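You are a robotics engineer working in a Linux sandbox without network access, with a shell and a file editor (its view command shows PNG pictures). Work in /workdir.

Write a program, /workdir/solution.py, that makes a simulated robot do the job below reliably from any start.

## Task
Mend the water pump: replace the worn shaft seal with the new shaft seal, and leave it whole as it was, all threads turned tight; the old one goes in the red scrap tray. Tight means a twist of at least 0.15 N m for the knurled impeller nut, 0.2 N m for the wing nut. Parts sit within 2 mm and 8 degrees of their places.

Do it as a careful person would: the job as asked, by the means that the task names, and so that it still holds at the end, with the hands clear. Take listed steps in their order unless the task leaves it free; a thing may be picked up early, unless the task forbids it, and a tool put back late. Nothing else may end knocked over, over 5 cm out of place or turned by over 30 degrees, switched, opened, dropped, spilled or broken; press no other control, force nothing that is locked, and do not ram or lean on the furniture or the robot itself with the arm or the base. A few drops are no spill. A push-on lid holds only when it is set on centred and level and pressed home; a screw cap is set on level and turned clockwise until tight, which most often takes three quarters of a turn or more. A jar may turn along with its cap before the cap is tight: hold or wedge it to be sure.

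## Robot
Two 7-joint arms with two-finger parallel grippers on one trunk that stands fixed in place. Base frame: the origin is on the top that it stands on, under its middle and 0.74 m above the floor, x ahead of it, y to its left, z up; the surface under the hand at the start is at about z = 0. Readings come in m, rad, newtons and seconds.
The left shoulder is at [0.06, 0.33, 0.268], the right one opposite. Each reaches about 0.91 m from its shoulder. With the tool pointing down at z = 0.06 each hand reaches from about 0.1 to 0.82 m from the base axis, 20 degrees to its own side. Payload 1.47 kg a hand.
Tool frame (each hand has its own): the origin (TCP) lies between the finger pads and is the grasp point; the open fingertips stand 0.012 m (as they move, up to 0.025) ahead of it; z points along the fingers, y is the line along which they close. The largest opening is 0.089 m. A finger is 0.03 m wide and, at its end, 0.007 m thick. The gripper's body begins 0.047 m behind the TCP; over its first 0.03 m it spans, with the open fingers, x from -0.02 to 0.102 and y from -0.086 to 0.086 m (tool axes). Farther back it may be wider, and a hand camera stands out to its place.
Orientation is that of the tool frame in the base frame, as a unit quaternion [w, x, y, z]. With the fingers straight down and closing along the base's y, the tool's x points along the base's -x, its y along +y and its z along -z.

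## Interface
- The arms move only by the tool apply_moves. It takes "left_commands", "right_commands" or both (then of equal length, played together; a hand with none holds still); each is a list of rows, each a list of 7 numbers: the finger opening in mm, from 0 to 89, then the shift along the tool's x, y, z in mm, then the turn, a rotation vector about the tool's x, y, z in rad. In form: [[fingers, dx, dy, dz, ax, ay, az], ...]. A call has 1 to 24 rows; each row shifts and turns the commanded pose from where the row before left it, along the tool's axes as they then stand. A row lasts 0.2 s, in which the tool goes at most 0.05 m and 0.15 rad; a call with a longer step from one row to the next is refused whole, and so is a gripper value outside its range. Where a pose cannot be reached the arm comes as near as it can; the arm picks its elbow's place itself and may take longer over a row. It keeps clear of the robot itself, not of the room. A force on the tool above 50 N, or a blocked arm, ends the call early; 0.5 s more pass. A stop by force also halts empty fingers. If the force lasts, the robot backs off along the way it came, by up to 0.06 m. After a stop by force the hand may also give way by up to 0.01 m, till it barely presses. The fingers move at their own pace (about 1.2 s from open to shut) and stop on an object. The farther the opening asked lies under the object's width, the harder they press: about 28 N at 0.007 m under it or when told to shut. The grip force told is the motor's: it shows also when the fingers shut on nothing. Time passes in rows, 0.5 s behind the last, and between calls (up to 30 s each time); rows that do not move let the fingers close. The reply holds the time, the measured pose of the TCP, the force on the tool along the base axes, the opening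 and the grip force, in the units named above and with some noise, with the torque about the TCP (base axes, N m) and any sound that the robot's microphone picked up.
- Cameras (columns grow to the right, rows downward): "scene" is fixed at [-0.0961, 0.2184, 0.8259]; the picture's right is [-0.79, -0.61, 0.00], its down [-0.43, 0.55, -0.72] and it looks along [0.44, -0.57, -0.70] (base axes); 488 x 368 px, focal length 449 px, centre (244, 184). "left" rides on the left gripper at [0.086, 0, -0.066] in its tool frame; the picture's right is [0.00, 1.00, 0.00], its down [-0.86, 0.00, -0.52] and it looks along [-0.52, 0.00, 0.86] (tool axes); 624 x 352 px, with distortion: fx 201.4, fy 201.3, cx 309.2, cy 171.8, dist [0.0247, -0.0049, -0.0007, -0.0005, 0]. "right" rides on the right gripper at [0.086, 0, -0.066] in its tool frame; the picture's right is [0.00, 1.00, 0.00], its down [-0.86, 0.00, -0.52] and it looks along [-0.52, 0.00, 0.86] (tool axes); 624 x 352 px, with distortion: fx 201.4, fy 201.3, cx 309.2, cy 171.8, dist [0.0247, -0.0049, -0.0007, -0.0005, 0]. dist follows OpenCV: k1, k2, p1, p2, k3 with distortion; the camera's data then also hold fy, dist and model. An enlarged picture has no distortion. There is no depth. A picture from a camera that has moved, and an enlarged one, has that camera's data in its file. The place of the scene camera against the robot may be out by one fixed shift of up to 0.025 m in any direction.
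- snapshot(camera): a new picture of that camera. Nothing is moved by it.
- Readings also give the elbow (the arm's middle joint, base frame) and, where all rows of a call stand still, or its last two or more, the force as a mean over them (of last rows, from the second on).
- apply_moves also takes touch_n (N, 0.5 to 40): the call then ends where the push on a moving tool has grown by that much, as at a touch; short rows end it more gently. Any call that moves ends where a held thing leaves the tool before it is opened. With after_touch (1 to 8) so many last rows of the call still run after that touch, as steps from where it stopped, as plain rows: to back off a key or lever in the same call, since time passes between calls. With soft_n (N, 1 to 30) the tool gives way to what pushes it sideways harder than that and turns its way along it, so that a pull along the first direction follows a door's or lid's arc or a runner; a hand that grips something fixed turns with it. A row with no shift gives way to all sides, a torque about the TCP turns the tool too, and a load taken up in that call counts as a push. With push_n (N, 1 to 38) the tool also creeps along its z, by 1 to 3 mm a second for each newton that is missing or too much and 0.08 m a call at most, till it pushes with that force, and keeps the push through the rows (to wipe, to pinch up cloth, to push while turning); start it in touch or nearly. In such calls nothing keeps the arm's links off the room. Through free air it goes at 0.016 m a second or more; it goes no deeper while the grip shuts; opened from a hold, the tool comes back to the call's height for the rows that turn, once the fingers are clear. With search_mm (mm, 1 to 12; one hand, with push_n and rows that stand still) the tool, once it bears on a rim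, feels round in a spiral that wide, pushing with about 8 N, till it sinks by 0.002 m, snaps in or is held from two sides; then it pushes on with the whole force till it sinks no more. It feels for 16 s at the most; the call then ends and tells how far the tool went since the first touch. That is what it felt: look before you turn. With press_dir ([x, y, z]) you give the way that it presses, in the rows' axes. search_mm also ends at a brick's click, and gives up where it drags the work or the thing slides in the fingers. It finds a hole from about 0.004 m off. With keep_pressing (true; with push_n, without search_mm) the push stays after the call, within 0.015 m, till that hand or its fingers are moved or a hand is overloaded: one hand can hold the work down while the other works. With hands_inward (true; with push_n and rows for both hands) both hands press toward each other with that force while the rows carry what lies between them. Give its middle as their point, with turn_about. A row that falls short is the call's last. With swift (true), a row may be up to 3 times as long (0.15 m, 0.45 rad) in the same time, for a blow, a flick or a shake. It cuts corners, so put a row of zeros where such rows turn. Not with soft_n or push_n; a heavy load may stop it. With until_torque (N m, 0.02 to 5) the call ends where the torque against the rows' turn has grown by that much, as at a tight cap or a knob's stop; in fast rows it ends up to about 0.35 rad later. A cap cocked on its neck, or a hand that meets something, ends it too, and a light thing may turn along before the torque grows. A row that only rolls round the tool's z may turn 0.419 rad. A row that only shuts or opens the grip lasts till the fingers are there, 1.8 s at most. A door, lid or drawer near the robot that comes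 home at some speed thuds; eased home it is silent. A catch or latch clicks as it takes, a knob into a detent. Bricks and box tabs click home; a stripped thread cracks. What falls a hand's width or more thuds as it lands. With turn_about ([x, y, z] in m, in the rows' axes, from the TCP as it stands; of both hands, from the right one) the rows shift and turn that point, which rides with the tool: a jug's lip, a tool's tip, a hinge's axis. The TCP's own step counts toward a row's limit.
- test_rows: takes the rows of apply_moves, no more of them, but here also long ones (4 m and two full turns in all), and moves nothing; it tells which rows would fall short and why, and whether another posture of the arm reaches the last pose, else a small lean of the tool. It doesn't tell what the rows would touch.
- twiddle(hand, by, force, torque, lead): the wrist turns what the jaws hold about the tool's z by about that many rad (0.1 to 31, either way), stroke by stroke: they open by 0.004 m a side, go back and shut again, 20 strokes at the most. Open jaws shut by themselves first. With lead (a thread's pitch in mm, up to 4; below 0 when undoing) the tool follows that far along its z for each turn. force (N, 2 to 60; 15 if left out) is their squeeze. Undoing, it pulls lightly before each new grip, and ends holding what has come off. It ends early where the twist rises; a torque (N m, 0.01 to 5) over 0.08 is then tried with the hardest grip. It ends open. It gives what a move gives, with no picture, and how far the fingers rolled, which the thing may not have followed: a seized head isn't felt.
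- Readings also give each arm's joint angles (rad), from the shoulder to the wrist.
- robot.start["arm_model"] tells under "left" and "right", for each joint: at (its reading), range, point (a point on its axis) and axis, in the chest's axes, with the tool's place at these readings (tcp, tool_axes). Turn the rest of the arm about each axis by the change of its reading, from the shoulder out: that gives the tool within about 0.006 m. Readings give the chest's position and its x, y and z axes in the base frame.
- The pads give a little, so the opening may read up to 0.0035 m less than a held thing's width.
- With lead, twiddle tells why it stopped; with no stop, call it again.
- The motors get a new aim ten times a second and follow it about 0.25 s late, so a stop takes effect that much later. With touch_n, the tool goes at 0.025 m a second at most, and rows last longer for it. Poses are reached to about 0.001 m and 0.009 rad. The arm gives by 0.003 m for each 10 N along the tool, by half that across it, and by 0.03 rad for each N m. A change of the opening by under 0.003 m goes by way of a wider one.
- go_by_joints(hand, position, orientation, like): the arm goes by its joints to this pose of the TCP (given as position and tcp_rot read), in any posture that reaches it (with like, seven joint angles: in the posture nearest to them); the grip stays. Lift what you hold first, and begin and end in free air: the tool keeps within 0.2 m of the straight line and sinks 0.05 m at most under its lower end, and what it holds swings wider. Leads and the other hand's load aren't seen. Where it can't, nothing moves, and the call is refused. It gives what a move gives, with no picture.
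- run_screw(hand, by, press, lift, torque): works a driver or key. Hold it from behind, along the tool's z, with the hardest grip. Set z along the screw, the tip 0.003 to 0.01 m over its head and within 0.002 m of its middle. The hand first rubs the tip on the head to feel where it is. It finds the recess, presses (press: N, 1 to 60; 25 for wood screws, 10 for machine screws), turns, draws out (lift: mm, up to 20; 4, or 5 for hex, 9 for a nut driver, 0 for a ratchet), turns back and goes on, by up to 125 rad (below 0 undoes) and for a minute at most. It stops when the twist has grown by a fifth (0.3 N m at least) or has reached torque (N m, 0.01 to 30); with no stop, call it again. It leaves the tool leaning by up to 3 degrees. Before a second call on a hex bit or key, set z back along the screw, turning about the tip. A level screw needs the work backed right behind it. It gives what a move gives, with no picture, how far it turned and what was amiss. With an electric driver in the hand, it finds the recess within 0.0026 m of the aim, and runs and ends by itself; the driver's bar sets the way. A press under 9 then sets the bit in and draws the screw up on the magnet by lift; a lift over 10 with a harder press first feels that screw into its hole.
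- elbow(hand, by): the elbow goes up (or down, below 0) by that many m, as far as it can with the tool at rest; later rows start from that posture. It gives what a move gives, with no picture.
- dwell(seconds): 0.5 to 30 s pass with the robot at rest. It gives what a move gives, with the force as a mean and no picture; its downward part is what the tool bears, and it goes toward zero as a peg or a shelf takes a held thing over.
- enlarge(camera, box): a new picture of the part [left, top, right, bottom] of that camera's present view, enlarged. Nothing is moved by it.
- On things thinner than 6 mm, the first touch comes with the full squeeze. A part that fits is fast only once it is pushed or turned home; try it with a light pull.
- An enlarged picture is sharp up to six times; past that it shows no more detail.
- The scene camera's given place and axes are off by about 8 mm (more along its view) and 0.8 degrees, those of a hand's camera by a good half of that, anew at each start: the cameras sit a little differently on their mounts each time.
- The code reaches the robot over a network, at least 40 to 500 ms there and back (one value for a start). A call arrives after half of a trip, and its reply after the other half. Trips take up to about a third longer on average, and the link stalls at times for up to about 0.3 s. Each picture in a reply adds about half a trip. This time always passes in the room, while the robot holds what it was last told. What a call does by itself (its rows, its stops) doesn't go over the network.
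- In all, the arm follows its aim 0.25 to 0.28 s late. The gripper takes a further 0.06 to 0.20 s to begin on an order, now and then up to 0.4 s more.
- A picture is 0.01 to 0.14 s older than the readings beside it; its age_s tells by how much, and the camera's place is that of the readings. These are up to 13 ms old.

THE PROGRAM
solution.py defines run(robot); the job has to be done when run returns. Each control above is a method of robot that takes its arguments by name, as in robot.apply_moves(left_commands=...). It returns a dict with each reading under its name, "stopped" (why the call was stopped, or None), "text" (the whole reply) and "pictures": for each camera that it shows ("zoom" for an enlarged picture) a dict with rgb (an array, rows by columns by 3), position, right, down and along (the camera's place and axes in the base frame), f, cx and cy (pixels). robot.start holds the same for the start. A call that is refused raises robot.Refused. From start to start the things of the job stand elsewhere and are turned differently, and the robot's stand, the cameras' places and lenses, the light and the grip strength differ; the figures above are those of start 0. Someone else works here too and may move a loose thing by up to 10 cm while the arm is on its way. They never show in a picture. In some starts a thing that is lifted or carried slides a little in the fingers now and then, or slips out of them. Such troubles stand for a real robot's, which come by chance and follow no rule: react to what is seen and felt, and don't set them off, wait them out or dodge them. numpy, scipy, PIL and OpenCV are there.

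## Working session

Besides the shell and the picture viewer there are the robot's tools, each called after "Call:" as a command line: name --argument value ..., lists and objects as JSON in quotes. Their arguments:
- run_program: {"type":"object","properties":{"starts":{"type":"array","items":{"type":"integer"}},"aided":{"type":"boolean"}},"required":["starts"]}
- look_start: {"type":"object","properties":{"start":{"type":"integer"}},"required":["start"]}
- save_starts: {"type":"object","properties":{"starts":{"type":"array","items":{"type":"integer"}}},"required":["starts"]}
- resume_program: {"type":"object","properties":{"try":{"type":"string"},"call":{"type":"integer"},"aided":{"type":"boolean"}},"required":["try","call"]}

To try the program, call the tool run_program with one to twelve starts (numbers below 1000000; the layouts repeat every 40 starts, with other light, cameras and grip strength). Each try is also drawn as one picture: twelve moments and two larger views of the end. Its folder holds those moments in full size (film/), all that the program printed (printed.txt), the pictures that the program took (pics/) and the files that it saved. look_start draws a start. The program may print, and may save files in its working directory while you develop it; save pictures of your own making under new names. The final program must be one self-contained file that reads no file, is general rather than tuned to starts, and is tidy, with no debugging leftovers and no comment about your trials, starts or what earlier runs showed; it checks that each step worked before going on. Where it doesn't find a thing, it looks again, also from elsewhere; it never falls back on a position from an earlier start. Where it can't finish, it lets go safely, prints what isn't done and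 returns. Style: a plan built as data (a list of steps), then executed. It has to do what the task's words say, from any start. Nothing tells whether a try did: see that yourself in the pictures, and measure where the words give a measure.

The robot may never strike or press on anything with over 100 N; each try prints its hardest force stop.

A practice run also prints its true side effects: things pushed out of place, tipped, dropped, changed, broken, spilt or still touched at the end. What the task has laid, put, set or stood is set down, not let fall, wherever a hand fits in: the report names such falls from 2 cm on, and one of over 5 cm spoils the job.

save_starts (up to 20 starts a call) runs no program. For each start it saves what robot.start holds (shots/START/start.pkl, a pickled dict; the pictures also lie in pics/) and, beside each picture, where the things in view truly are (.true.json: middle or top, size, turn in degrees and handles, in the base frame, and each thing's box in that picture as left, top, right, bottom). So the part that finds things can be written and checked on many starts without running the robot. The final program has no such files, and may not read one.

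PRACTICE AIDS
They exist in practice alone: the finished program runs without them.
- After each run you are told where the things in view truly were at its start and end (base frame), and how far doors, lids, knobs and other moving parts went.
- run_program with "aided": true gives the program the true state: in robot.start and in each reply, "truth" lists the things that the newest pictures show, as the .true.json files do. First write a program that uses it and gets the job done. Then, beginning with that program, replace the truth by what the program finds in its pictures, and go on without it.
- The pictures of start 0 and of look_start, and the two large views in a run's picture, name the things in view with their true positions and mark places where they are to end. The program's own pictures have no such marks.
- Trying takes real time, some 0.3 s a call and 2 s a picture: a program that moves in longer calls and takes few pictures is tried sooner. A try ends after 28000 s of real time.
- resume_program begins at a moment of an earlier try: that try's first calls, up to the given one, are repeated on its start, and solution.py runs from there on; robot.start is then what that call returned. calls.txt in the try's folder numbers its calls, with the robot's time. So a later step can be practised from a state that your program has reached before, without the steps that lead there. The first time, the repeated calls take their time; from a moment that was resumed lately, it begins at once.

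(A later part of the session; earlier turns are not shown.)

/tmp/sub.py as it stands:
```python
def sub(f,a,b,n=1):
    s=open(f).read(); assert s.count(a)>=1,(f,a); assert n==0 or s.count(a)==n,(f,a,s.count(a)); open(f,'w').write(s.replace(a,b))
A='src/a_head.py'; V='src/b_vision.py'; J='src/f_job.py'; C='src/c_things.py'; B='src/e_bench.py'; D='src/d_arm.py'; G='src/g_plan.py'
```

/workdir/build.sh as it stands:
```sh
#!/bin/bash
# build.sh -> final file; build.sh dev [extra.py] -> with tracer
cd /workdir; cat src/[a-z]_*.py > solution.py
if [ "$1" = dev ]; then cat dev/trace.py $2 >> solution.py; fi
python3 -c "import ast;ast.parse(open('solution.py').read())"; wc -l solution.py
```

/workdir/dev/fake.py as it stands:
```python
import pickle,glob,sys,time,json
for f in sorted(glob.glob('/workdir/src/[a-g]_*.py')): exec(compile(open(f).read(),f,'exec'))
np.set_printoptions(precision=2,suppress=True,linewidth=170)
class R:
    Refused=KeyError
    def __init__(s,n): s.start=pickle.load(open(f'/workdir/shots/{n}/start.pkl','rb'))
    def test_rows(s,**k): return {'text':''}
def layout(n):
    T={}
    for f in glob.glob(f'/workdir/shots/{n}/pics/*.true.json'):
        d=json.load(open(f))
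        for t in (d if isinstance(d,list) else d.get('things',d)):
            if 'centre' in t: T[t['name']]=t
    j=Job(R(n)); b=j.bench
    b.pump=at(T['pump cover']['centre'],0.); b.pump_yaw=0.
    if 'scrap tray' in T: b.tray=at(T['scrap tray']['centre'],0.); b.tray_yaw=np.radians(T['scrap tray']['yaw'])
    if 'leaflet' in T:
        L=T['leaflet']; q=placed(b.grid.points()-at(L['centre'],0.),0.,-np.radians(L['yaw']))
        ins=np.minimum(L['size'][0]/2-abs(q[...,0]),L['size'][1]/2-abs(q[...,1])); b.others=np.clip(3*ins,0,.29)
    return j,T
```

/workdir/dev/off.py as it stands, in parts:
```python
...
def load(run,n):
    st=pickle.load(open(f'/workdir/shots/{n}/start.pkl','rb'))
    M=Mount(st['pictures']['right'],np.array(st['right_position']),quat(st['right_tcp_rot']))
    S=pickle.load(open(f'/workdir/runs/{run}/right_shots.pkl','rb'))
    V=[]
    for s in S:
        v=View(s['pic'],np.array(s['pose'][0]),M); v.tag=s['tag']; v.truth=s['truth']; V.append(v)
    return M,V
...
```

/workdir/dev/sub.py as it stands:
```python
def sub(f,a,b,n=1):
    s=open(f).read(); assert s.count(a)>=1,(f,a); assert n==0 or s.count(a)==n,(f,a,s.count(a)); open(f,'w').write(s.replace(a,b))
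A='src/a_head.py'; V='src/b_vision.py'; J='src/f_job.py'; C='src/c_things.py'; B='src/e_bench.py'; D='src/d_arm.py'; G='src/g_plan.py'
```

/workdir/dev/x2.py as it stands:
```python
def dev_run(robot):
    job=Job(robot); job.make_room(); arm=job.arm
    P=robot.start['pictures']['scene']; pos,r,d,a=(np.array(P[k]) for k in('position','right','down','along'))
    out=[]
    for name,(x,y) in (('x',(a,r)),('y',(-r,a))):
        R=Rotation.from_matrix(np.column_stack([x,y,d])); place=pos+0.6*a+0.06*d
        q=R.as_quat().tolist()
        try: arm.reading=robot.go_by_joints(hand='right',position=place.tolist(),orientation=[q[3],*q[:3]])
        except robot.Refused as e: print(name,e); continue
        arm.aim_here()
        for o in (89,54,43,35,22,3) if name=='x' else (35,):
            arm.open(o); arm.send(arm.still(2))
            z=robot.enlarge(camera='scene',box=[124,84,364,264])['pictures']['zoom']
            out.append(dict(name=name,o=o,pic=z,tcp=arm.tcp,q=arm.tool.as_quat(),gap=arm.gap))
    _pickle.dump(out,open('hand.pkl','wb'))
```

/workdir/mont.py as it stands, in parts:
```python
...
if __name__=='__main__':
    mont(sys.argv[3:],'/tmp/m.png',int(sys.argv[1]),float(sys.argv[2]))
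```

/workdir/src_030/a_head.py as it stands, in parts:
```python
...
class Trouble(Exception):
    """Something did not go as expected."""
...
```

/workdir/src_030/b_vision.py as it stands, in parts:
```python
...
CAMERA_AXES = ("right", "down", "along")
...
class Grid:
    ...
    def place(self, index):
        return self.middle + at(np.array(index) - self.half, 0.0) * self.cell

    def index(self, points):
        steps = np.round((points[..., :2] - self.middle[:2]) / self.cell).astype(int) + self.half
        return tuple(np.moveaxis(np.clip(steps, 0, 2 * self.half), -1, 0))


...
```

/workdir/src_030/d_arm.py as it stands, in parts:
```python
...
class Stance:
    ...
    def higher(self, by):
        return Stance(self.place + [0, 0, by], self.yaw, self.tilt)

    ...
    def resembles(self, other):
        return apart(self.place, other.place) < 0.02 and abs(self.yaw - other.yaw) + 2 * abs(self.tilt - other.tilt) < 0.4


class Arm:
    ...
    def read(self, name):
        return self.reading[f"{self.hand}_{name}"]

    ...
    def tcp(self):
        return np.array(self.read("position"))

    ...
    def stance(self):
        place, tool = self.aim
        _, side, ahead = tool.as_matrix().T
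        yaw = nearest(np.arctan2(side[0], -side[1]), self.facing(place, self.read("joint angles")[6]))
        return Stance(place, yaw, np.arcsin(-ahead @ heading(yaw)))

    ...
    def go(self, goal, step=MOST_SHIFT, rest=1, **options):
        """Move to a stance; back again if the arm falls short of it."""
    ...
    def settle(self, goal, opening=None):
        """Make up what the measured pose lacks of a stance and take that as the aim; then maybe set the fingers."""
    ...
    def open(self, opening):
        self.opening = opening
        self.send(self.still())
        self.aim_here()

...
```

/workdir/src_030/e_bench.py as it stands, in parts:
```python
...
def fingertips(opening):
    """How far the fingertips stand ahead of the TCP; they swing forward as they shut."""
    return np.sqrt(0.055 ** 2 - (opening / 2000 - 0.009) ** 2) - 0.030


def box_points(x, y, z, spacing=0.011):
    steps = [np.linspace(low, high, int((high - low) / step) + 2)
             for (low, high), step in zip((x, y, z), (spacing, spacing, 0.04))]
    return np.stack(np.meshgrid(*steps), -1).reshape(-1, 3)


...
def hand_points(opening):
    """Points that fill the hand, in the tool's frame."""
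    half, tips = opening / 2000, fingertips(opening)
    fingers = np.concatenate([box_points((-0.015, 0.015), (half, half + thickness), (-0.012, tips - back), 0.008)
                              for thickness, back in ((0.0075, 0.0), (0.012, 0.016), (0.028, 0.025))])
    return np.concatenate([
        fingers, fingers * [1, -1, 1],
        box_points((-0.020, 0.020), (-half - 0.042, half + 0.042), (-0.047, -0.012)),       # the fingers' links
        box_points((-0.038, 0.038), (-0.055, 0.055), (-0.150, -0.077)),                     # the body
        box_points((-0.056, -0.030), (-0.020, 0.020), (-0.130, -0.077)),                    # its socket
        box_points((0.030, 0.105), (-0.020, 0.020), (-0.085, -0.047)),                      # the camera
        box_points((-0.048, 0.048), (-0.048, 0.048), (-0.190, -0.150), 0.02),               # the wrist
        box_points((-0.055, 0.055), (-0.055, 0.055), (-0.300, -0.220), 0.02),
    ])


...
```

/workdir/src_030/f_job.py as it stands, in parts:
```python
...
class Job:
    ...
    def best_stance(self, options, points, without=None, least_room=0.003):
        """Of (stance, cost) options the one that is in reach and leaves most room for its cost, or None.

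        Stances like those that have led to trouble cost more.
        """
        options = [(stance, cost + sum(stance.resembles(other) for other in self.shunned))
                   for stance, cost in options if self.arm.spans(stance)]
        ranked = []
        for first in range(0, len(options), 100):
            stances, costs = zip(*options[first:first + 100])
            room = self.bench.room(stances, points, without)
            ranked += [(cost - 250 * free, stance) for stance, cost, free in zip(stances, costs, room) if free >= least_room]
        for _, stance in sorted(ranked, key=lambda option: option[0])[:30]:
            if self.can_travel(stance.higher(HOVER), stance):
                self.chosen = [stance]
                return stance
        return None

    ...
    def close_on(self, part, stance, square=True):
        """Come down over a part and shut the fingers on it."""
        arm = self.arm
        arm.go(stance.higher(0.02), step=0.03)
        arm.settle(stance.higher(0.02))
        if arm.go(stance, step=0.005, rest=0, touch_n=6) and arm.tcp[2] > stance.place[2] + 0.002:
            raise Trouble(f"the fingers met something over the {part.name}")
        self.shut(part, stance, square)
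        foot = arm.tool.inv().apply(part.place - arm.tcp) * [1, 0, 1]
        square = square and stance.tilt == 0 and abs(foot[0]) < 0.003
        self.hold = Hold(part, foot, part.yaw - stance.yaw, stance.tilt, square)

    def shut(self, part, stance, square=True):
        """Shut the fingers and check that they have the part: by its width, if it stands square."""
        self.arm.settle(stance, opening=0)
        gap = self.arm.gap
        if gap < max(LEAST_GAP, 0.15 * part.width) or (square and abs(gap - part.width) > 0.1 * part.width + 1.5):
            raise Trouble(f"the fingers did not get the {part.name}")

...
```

```bash
cd /workdir; cat > dev/t43.py <<'E'
import glob,pickle
for f in sorted(glob.glob('/workdir/src/[a-g]_*.py')): exec(compile(open(f).read(),f,'exec'))
O=pickle.load(open('runs/032_start0/hand.pkl','rb')); ims=[]
for o in O:
    if o['o'] in (54,22): continue
    P=o['pic']; R=Rotation.from_quat(o['q']); pos=np.array(P['position']); A=np.column_stack([P[k] for k in CAMERA_AXES])
    def proj(p):
        q=(o['tcp']+R.apply(p.reshape(-1,3))-pos)@A; return (q[:,:2]/q[:,2:]*P['f']+[P['cx'],P['cy']]-.5).reshape(*p.shape[:-1],2)
    u,z=np.meshgrid(np.arange(-110,110,.5),np.arange(-170,40,.5)); 
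    pts=np.stack([0*u,u,z] if o['name']=='x' else [-u,0*u,z],-1)/1000
    im=cv2.remap(np.asarray(P['rgb']),proj(pts).astype(np.float32),None,cv2.INTER_CUBIC)
    im=(255*(im/255.)**.55).astype(np.uint8).copy()
    H=hand_points(o['o'])*1000
    for p in H:
        a=p[1] if o['name']=='x' else -p[0]
        cv2.circle(im,(int((a+110)*2),int((p[2]+170)*2)),1,(255,0,0),-1)
    for k in range(-100,101,20): cv2.line(im,(int((k+110)*2),0),(int((k+110)*2),8),(255,255,0)); 
    for k in range(-160,41,20): cv2.putText(im,str(k),(0,int((k+170)*2)+4),0,.35,(255,255,0))
    cv2.putText(im,'%s %d'%(o['name'],o['o']),(360,410),0,.6,(0,255,0),2); ims.append(im)
while len(ims)%3: ims.append(0*ims[0])
cv2.imwrite('/tmp/m.png',np.vstack([np.hstack(ims[k:k+3]) for k in range(0,len(ims),3)])[...,::-1])
E
python3 dev/t43.py
```

```text
(no output)
```

View /tmp/m.png

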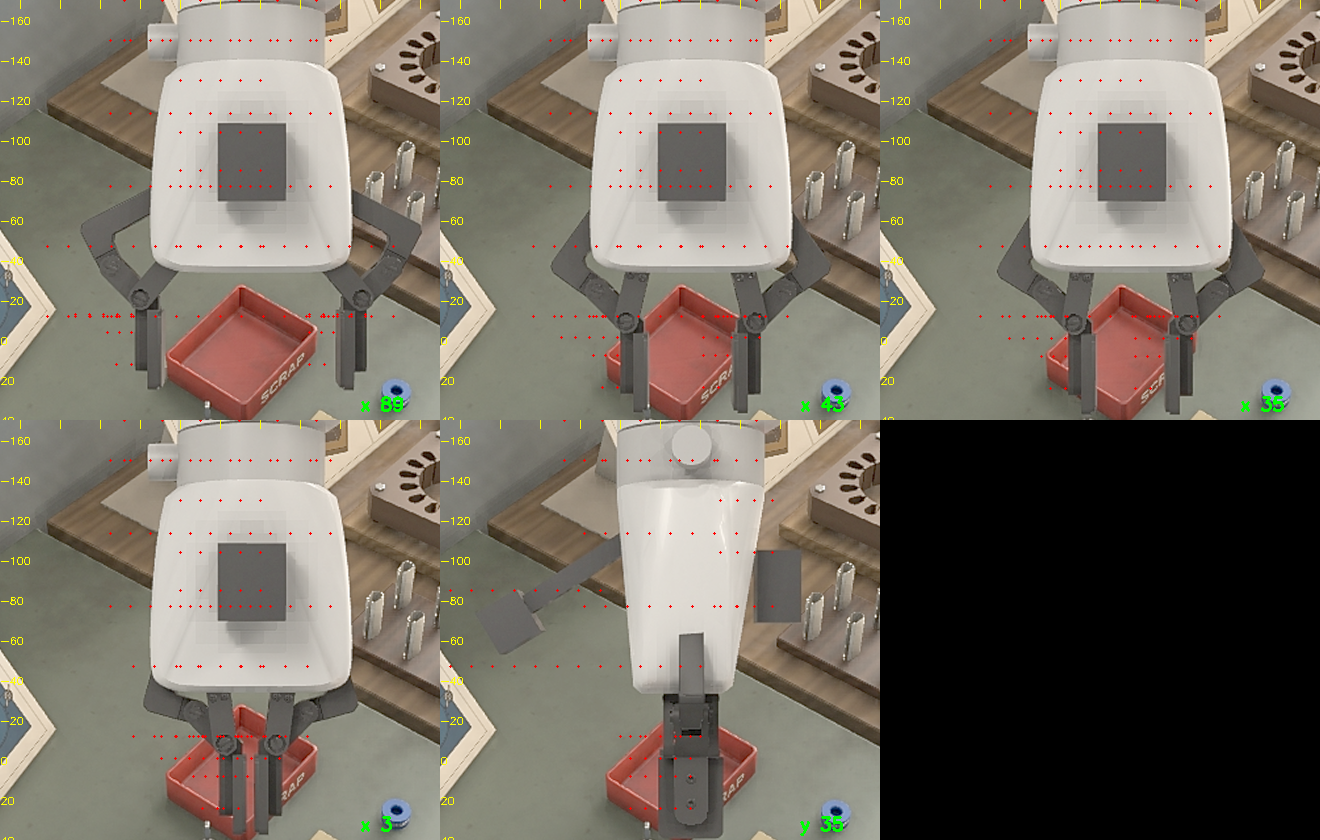

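```bash
cd /workdir; python3 - <<'E'
exec(open('dev/sub.py').read())
s=open(B).read(); a=s.index('    half, tips = opening / 2000, fingertips(opening)\n'); b=s.index('        box_points((0.030, 0.105)')
s=s[:a]+'''    half, tips = opening / 2000, fingertips(opening)
    link = np.linspace([0, half + 0.017, tips - 0.045], [0, 0.055 + 0.75 * half, -0.034 - 0.62 * half], 6)
    finger = np.concatenate([box_points((-0.015, 0.015), (half, half + 0.0075), (tips - 0.05, tips), 0.008),
                             box_points((-0.009, 0.009), (half, half + 0.0135), (tips - 0.05, tips - 0.009), 0.010),
                             *[link + [x, 0, 0] for x in (-0.010, 0.0, 0.010)], link[-2:] - [0, 0, 0.012]])
    return np.concatenate([
        finger, finger * [1, -1, 1],
        box_points((-0.027, 0.027), (-0.051, 0.051), (-0.080, -0.047)),                     # the body
        box_points((-0.038, 0.038), (-0.051, 0.051), (-0.150, -0.111)),
        box_points((-0.056, -0.030), (-0.020, 0.020), (-0.119, -0.080)),                    # its socket
'''+s[b:]
open(B,'w').write(s)
sub(B,"box_points((0.030, 0.105), (-0.020, 0.020), (-0.085, -0.047)), ","box_points((0.030, 0.108), (-0.020, 0.020), (-0.094, -0.055)), ")
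sub(J,'''        arm.go(stance.higher(0.02), step=0.03)
        arm.settle(stance.higher(0.02))
        if arm.go(stance, step=0.005, rest=0, touch_n=6) and arm.tcp[2] > stance.place[2] + 0.002:
            raise Trouble(f"the fingers met something over the {part.name}")
        self.shut(part, stance, square)
''','''        for goal in (stance.higher(0.02), stance):
            if arm.go(goal, step=0.005, rest=0, touch_n=6) and arm.tcp[2] > stance.place[2] + 0.002:
                raise Trouble(f"the hand met something over the {part.name}")
''')
E
git diff 2>/dev/null | head -0; grep -n "def close_on" -A14 src/f_job.py; python3 dev/t43.py
```

```text
297:    def close_on(self, part, stance, square=True):
298-        """Come down over a part and shut the fingers on it."""
299-        arm = self.arm
300-        for goal in (stance.higher(0.02), stance):
301-            if arm.go(goal, step=0.005, rest=0, touch_n=6) and arm.tcp[2] > stance.place[2] + 0.002:
302-                raise Trouble(f"the hand met something over the {part.name}")
303-        foot = arm.tool.inv().apply(part.place - arm.tcp) * [1, 0, 1]
304-        square = square and stance.tilt == 0 and abs(foot[0]) < 0.003
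305-        self.hold = Hold(part, foot, part.yaw - stance.yaw, stance.tilt, square)
306-
307-    def shut(self, part, stance, square=True):
308-        """Shut the fingers and check that they have the part: by its width, if it stands square."""
309-        self.arm.settle(stance, opening=0)
310-        gap = self.arm.gap
311-        if gap < max(LEAST_GAP, 0.15 * part.width) or (square and abs(gap - part.width) > 0.1 * part.width + 1.5):
```

```bash
cd /workdir; python3 - <<'E'
exec(open('dev/sub.py').read())
sub(J,'''        arm = self.arm
        for goal in (stance.higher(0.02), stance):
            if arm.go(goal, step=0.005, rest=0, touch_n=6) and arm.tcp[2] > stance.place[2] + 0.002:
                raise Trouble(f"the hand met something over the {part.name}")
''','''        arm, near = self.arm, stance.higher(0.02)
        touched = arm.go(near, step=0.005, touch_n=6)
        if not touched:
            arm.settle(near)
            touched = arm.go(stance, step=0.005, rest=0, touch_n=6)
        if touched and arm.tcp[2] > stance.place[2] + 0.002:
            raise Trouble(f"the hand met something over the {part.name}")
        self.shut(part, stance, square)
''')
sub(J,"cost + sum(stance.resembles(other) for other in self.shunned))","cost + 2 * sum(stance.resembles(other) for other in self.shunned))")
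E
sed -i 's/(int((a+110)\*2),int((p\[2\]+170)\*2))/(int((a+110+15.5)*2),int((p[2]+170+13)*2))/' dev/t43.py; python3 dev/t43.py; cat dev/t22.py; cat dev/t40.py
```

```text
exec(open('/workdir/dev/fake.py').read())
for n in range(40):
    j,T=layout(n); b=j.bench
    if 'new shaft seal' not in T: print(n,'unseen'); continue
    p=b.parts['new seal']; p.state='table'; p.place=at(T['new shaft seal']['centre'],0.)
    for k in ('cover','first wing nut','second wing nut','knurled nut','impeller','worn seal'): b.parts[k].state='lost'
    t0=time.time(); s=j.best_upright_grip(p); t0=time.time()-t0
    rel=np.round((p.place-b.pump)[:2]*1e3)
    if s is None: print(n,rel,'NONE'); continue
    room=b.room([s],hand_points(p.opening),p)[0]
    if room<.012 or s.tilt or apart(s.place,p.place)>.001: print(n,rel,'tilt %.0f off %.0f room %.0f'%(np.degrees(s.tilt),1e3*apart(s.place,p.place),room*1e3),"z %.1f twist %.0f %.1fs"%(s.place[2]*1e3,np.degrees(j.arm.facing(s.place)-s.yaw),t0))
exec(open('/workdir/dev/fake.py').read())
def mk(n,pump,tray,ty,closed,new=None):
    j,T=layout(n); b=j.bench; b.pump=at(np.array(pump)/1e3,0.); b.tray=at(np.array(tray)/1e3,0.); b.tray_yaw=np.radians(ty)
    for p in b.parts.values():
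        if not closed or 'wing' in p.name: p.state='lost'
    if new: p=b.parts['new seal']; p.state='table'; p.place=at(np.array(new)/1e3,0.)
    return j
def lay(j,name,mid,axis,yaw=0.):
    p=j.bench.parts[name]; a=np.array(axis,float); a/=np.linalg.norm(a); p.axis=UPRIGHT if a[2]>.99 else a; p.place=np.array(mid)/1e3-a*p.height/2; p.yaw=np.radians(yaw); p.state='lost'; return p
CASES=[(30,(203,-70),(280,-273),90,0,None,'worn seal',(238,-129,18),(0,0,1)),
 (4,(203,-70),(266,-262),78,0,(199,-160),'worn seal',(221,-165,13.5),(854,35,519)),
 (39,(253,-120),(226,-382),167,1,None,'second wing nut',(264,-209,7),(634,662,-398)),
 (39,(203,-70),(256,-274),144,1,None,'second wing nut',(264,-209,7),(634,662,-398)),
 (13,(253,-120),(226,-382),167,1,None,'second wing nut',(276,-135,120),(0,0,1),-9),
 (17,(253,-170),(300,-358),101,0,None,'worn seal',(264,-191,89),(-404,914,0)),
 (17,(253,-170),(300,-358),101,0,None,'worn seal',(264,-187,82),(0,0,1)),]
def show(j,p,s):
    return 'NONE' if s is None else 'yaw %.0f tilt %.0f'%(np.degrees(s.yaw),np.degrees(s.tilt))+str(np.round(s.tool.inv().apply(p.place+p.axis*p.height/2-s.place)*1e3))
if __name__=='__main__':
  for c in CASES:
    j=mk(*c[:6]); p=lay(j,*c[6:]); t0=time.time()
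    s=j.best_upright_grip(p) if p.axis is UPRIGHT else j.best_stance(j.righting_grips(p),hand_points(p.opening))
    print(c[0],p.name,show(j,p,s),'%.0fs'%(time.time()-t0))
```

View /tmp/m.png

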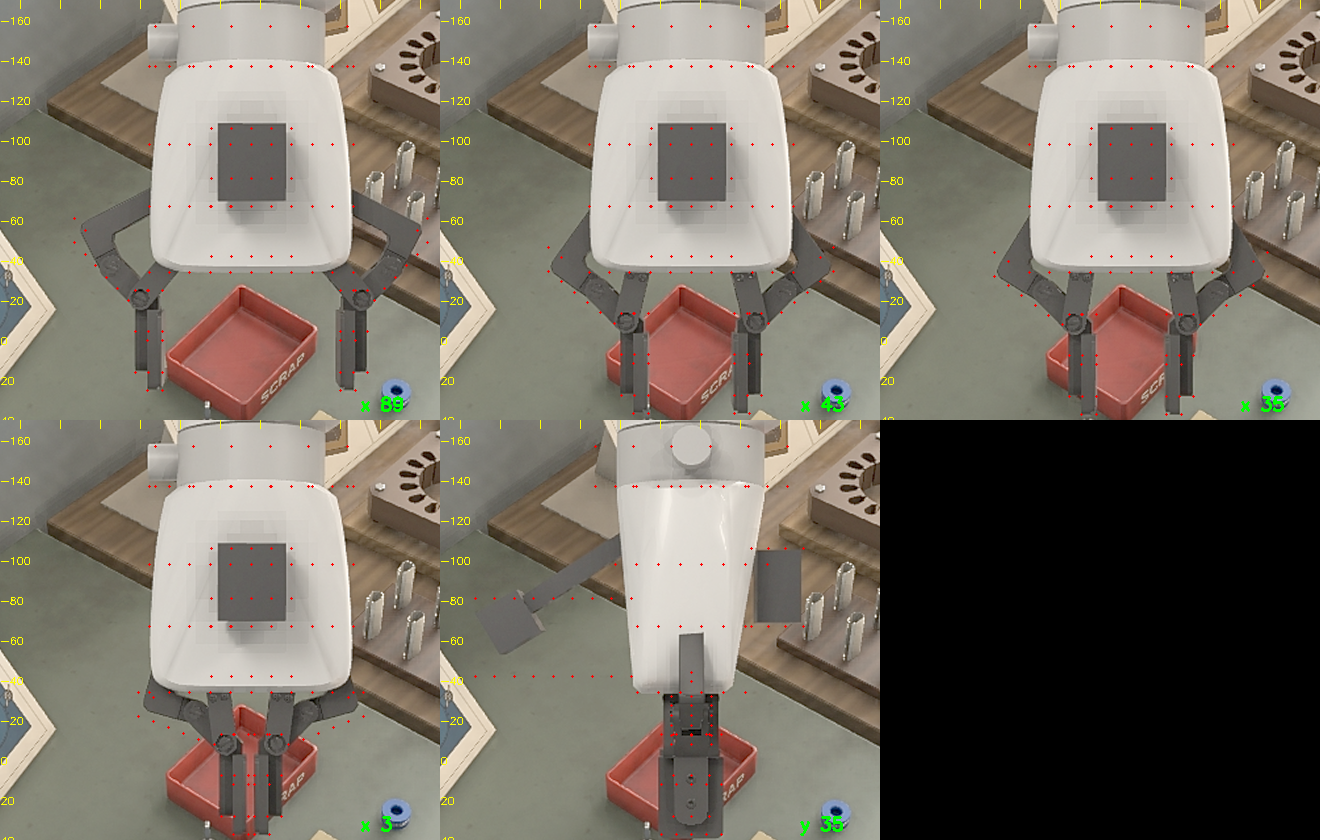

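```bash
cd /workdir; sed -i 's/best_upright_grip/best_grip/' dev/t22.py; OMP_NUM_THREADS=1 python3 dev/t22.py > /tmp/a.txt & cat dev/t41.py; OMP_NUM_THREADS=1 python3 dev/t41.py; wait; cat /tmp/a.txt
```

```text
src=open('/workdir/dev/t40.py').read().split("if __name__")[0]; exec(src)
for c in CASES:
    j=mk(*c[:6]); p=lay(j,*c[6:]); t0=time.time()
    s=j.best_grip(p); t1=time.time()
    s2=s or j.best_stance(j.righting_grips(p,CORNER_SPOTS),hand_points(p.opening-5),least_room=.001)
    print(c[0],p.name,show(j,p,s),show(j,p,s2),'%.0fs %.0fs'%(t1-t0,time.time()-t1))
30 worn seal yaw -37 tilt 13[-9.  0. 27.] yaw -37 tilt 13[-9.  0. 27.] 1s 0s
4 worn seal yaw 152 tilt -35[-0. -0. 20.] yaw 152 tilt -35[-0. -0. 20.] 1s 0s
39 second wing nut yaw 106 tilt -60[-10.  -3.  20.] yaw 106 tilt -60[-10.  -3.  20.] 1s 0s
39 second wing nut yaw 61 tilt -12[-13.  -1.  20.] yaw 61 tilt -12[-13.  -1.  20.] 1s 0s
13 second wing nut NONE yaw -30 tilt -12[-15.   0.  30.] 0s 1s
17 worn seal NONE yaw 114 tilt 20[-17.   0.  23.] 0s 1s
17 worn seal NONE yaw -60 tilt 0[13. -0. 27.] 1s 1s
0 [ -54. -252.] tilt 13 off 6 room 16 z 29.9 twist -0 0.5s
1 [100.  49.] tilt 0 off 0 room 3 z 27.2 twist -14 0.6s
2 [ 79. -82.] tilt 0 off 0 room 11 z 27.2 twist 72 0.5s
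3 [  60. -102.] tilt 0 off 0 room 11 z 27.2 twist 100 0.5s
4 [  2. -95.] tilt 13 off 6 room 3 z 29.9 twist 113 0.4s
5 [-65.  91.] tilt 0 off 0 room 7 z 27.2 twist -29 0.4s
7 [-44. 105.] tilt 0 off 0 room 7 z 27.2 twist -29 0.6s
8 [ 90. -59.] tilt 0 off 5 room 3 z 27.2 twist 85 0.4s
9 [ -14. -238.] tilt 13 off 6 room 16 z 29.9 twist -0 0.3s
11 [-81. -57.] tilt 0 off 0 room 3 z 27.2 twist -115 0.5s
12 [-89. -70.] tilt -12 off 0 room 3 z 29.8 twist -129 0.3s
13 [ -95. -129.] tilt 13 off 10 room 16 z 29.9 twist 27 0.3s
14 [  -9. -111.] tilt 18 off 12 room 16 z 30.6 twist 97 0.5s
15 [ -83. -195.] tilt 18 off 12 room 11 z 30.6 twist -0 0.2s
17 [-67.  94.] tilt 0 off 0 room 11 z 27.2 twist -57 0.5s
18 [ -22. -241.] tilt 7 off 3 room 16 z 28.8 twist 0 0.9s
19 [-97. -97.] tilt 7 off 3 room 16 z 28.8 twist -14 0.4s
21 [ 35. -80.] tilt 13 off 14 room 3 z 29.9 twist 112 0.5s
22 [  -6. -111.] tilt 18 off 8 room 11 z 30.6 twist 83 0.3s
23 [ -39. -242.] tilt 7 off 3 room 16 z 28.8 twist 0 0.6s
24 [ 21. 120.] tilt 0 off 0 room 7 z 27.2 twist 29 0.7s
25 [ 90. -41.] tilt 7 off 12 room 11 z 28.8 twist 42 0.5s
26 [ -32. -105.] tilt 0 off 5 room 3 z 27.2 twist 44 0.4s
27 [28. 88.] tilt 13 off 6 room 3 z 29.9 twist -14 0.4s
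28 [ 50. -91.] tilt 0 off 0 room 3 z 27.2 twist 115 0.4s
29 [ 21. 108.] tilt 0 off 0 room 3 z 27.2 twist -43 0.8s
30 [ 66. -92.] tilt 0 off 0 room 7 z 27.2 twist 100 0.6s
31 [ -82. -252.] tilt 7 off 3 room 16 z 28.8 twist 0 0.9s
32 [-100.  -30.] tilt -44 off 11 room 16 z 30.6 twist 75 0.2s
34 [ -88. -166.] tilt 30 off 8 room 3 z 31.4 twist -27 0.2s
35 [ -59. -254.] tilt 13 off 6 room 16 z 29.9 twist 0 0.4s
36 [ 94. -30.] tilt 0 off 9 room 7 z 27.2 twist 84 0.6s
37 [-74.  77.] tilt 0 off 0 room 7 z 27.2 twist -43 0.4s
38 [-88.  39.] tilt 0 off 0 room 7 z 27.2 twist -100 0.4s
```

```bash
cd /workdir; sed -i "s/^SALT,COUNT,WEIGHT=.*/SALT,COUNT,WEIGHT=1,3,{'cover':1e-6,'impeller':1.4,'first wing nut':.6,'second wing nut':.6,'new seal':1.5,'worn seal':1.5}/" dev/drops3.py; ./build.sh dev dev/drops3.py; python3 dev/lint.py | head
```

```text
1893 solution.py
unused local o _as2
unused local t0 call
unused __getattr__
unused _JOB
unknown attrs set()
```

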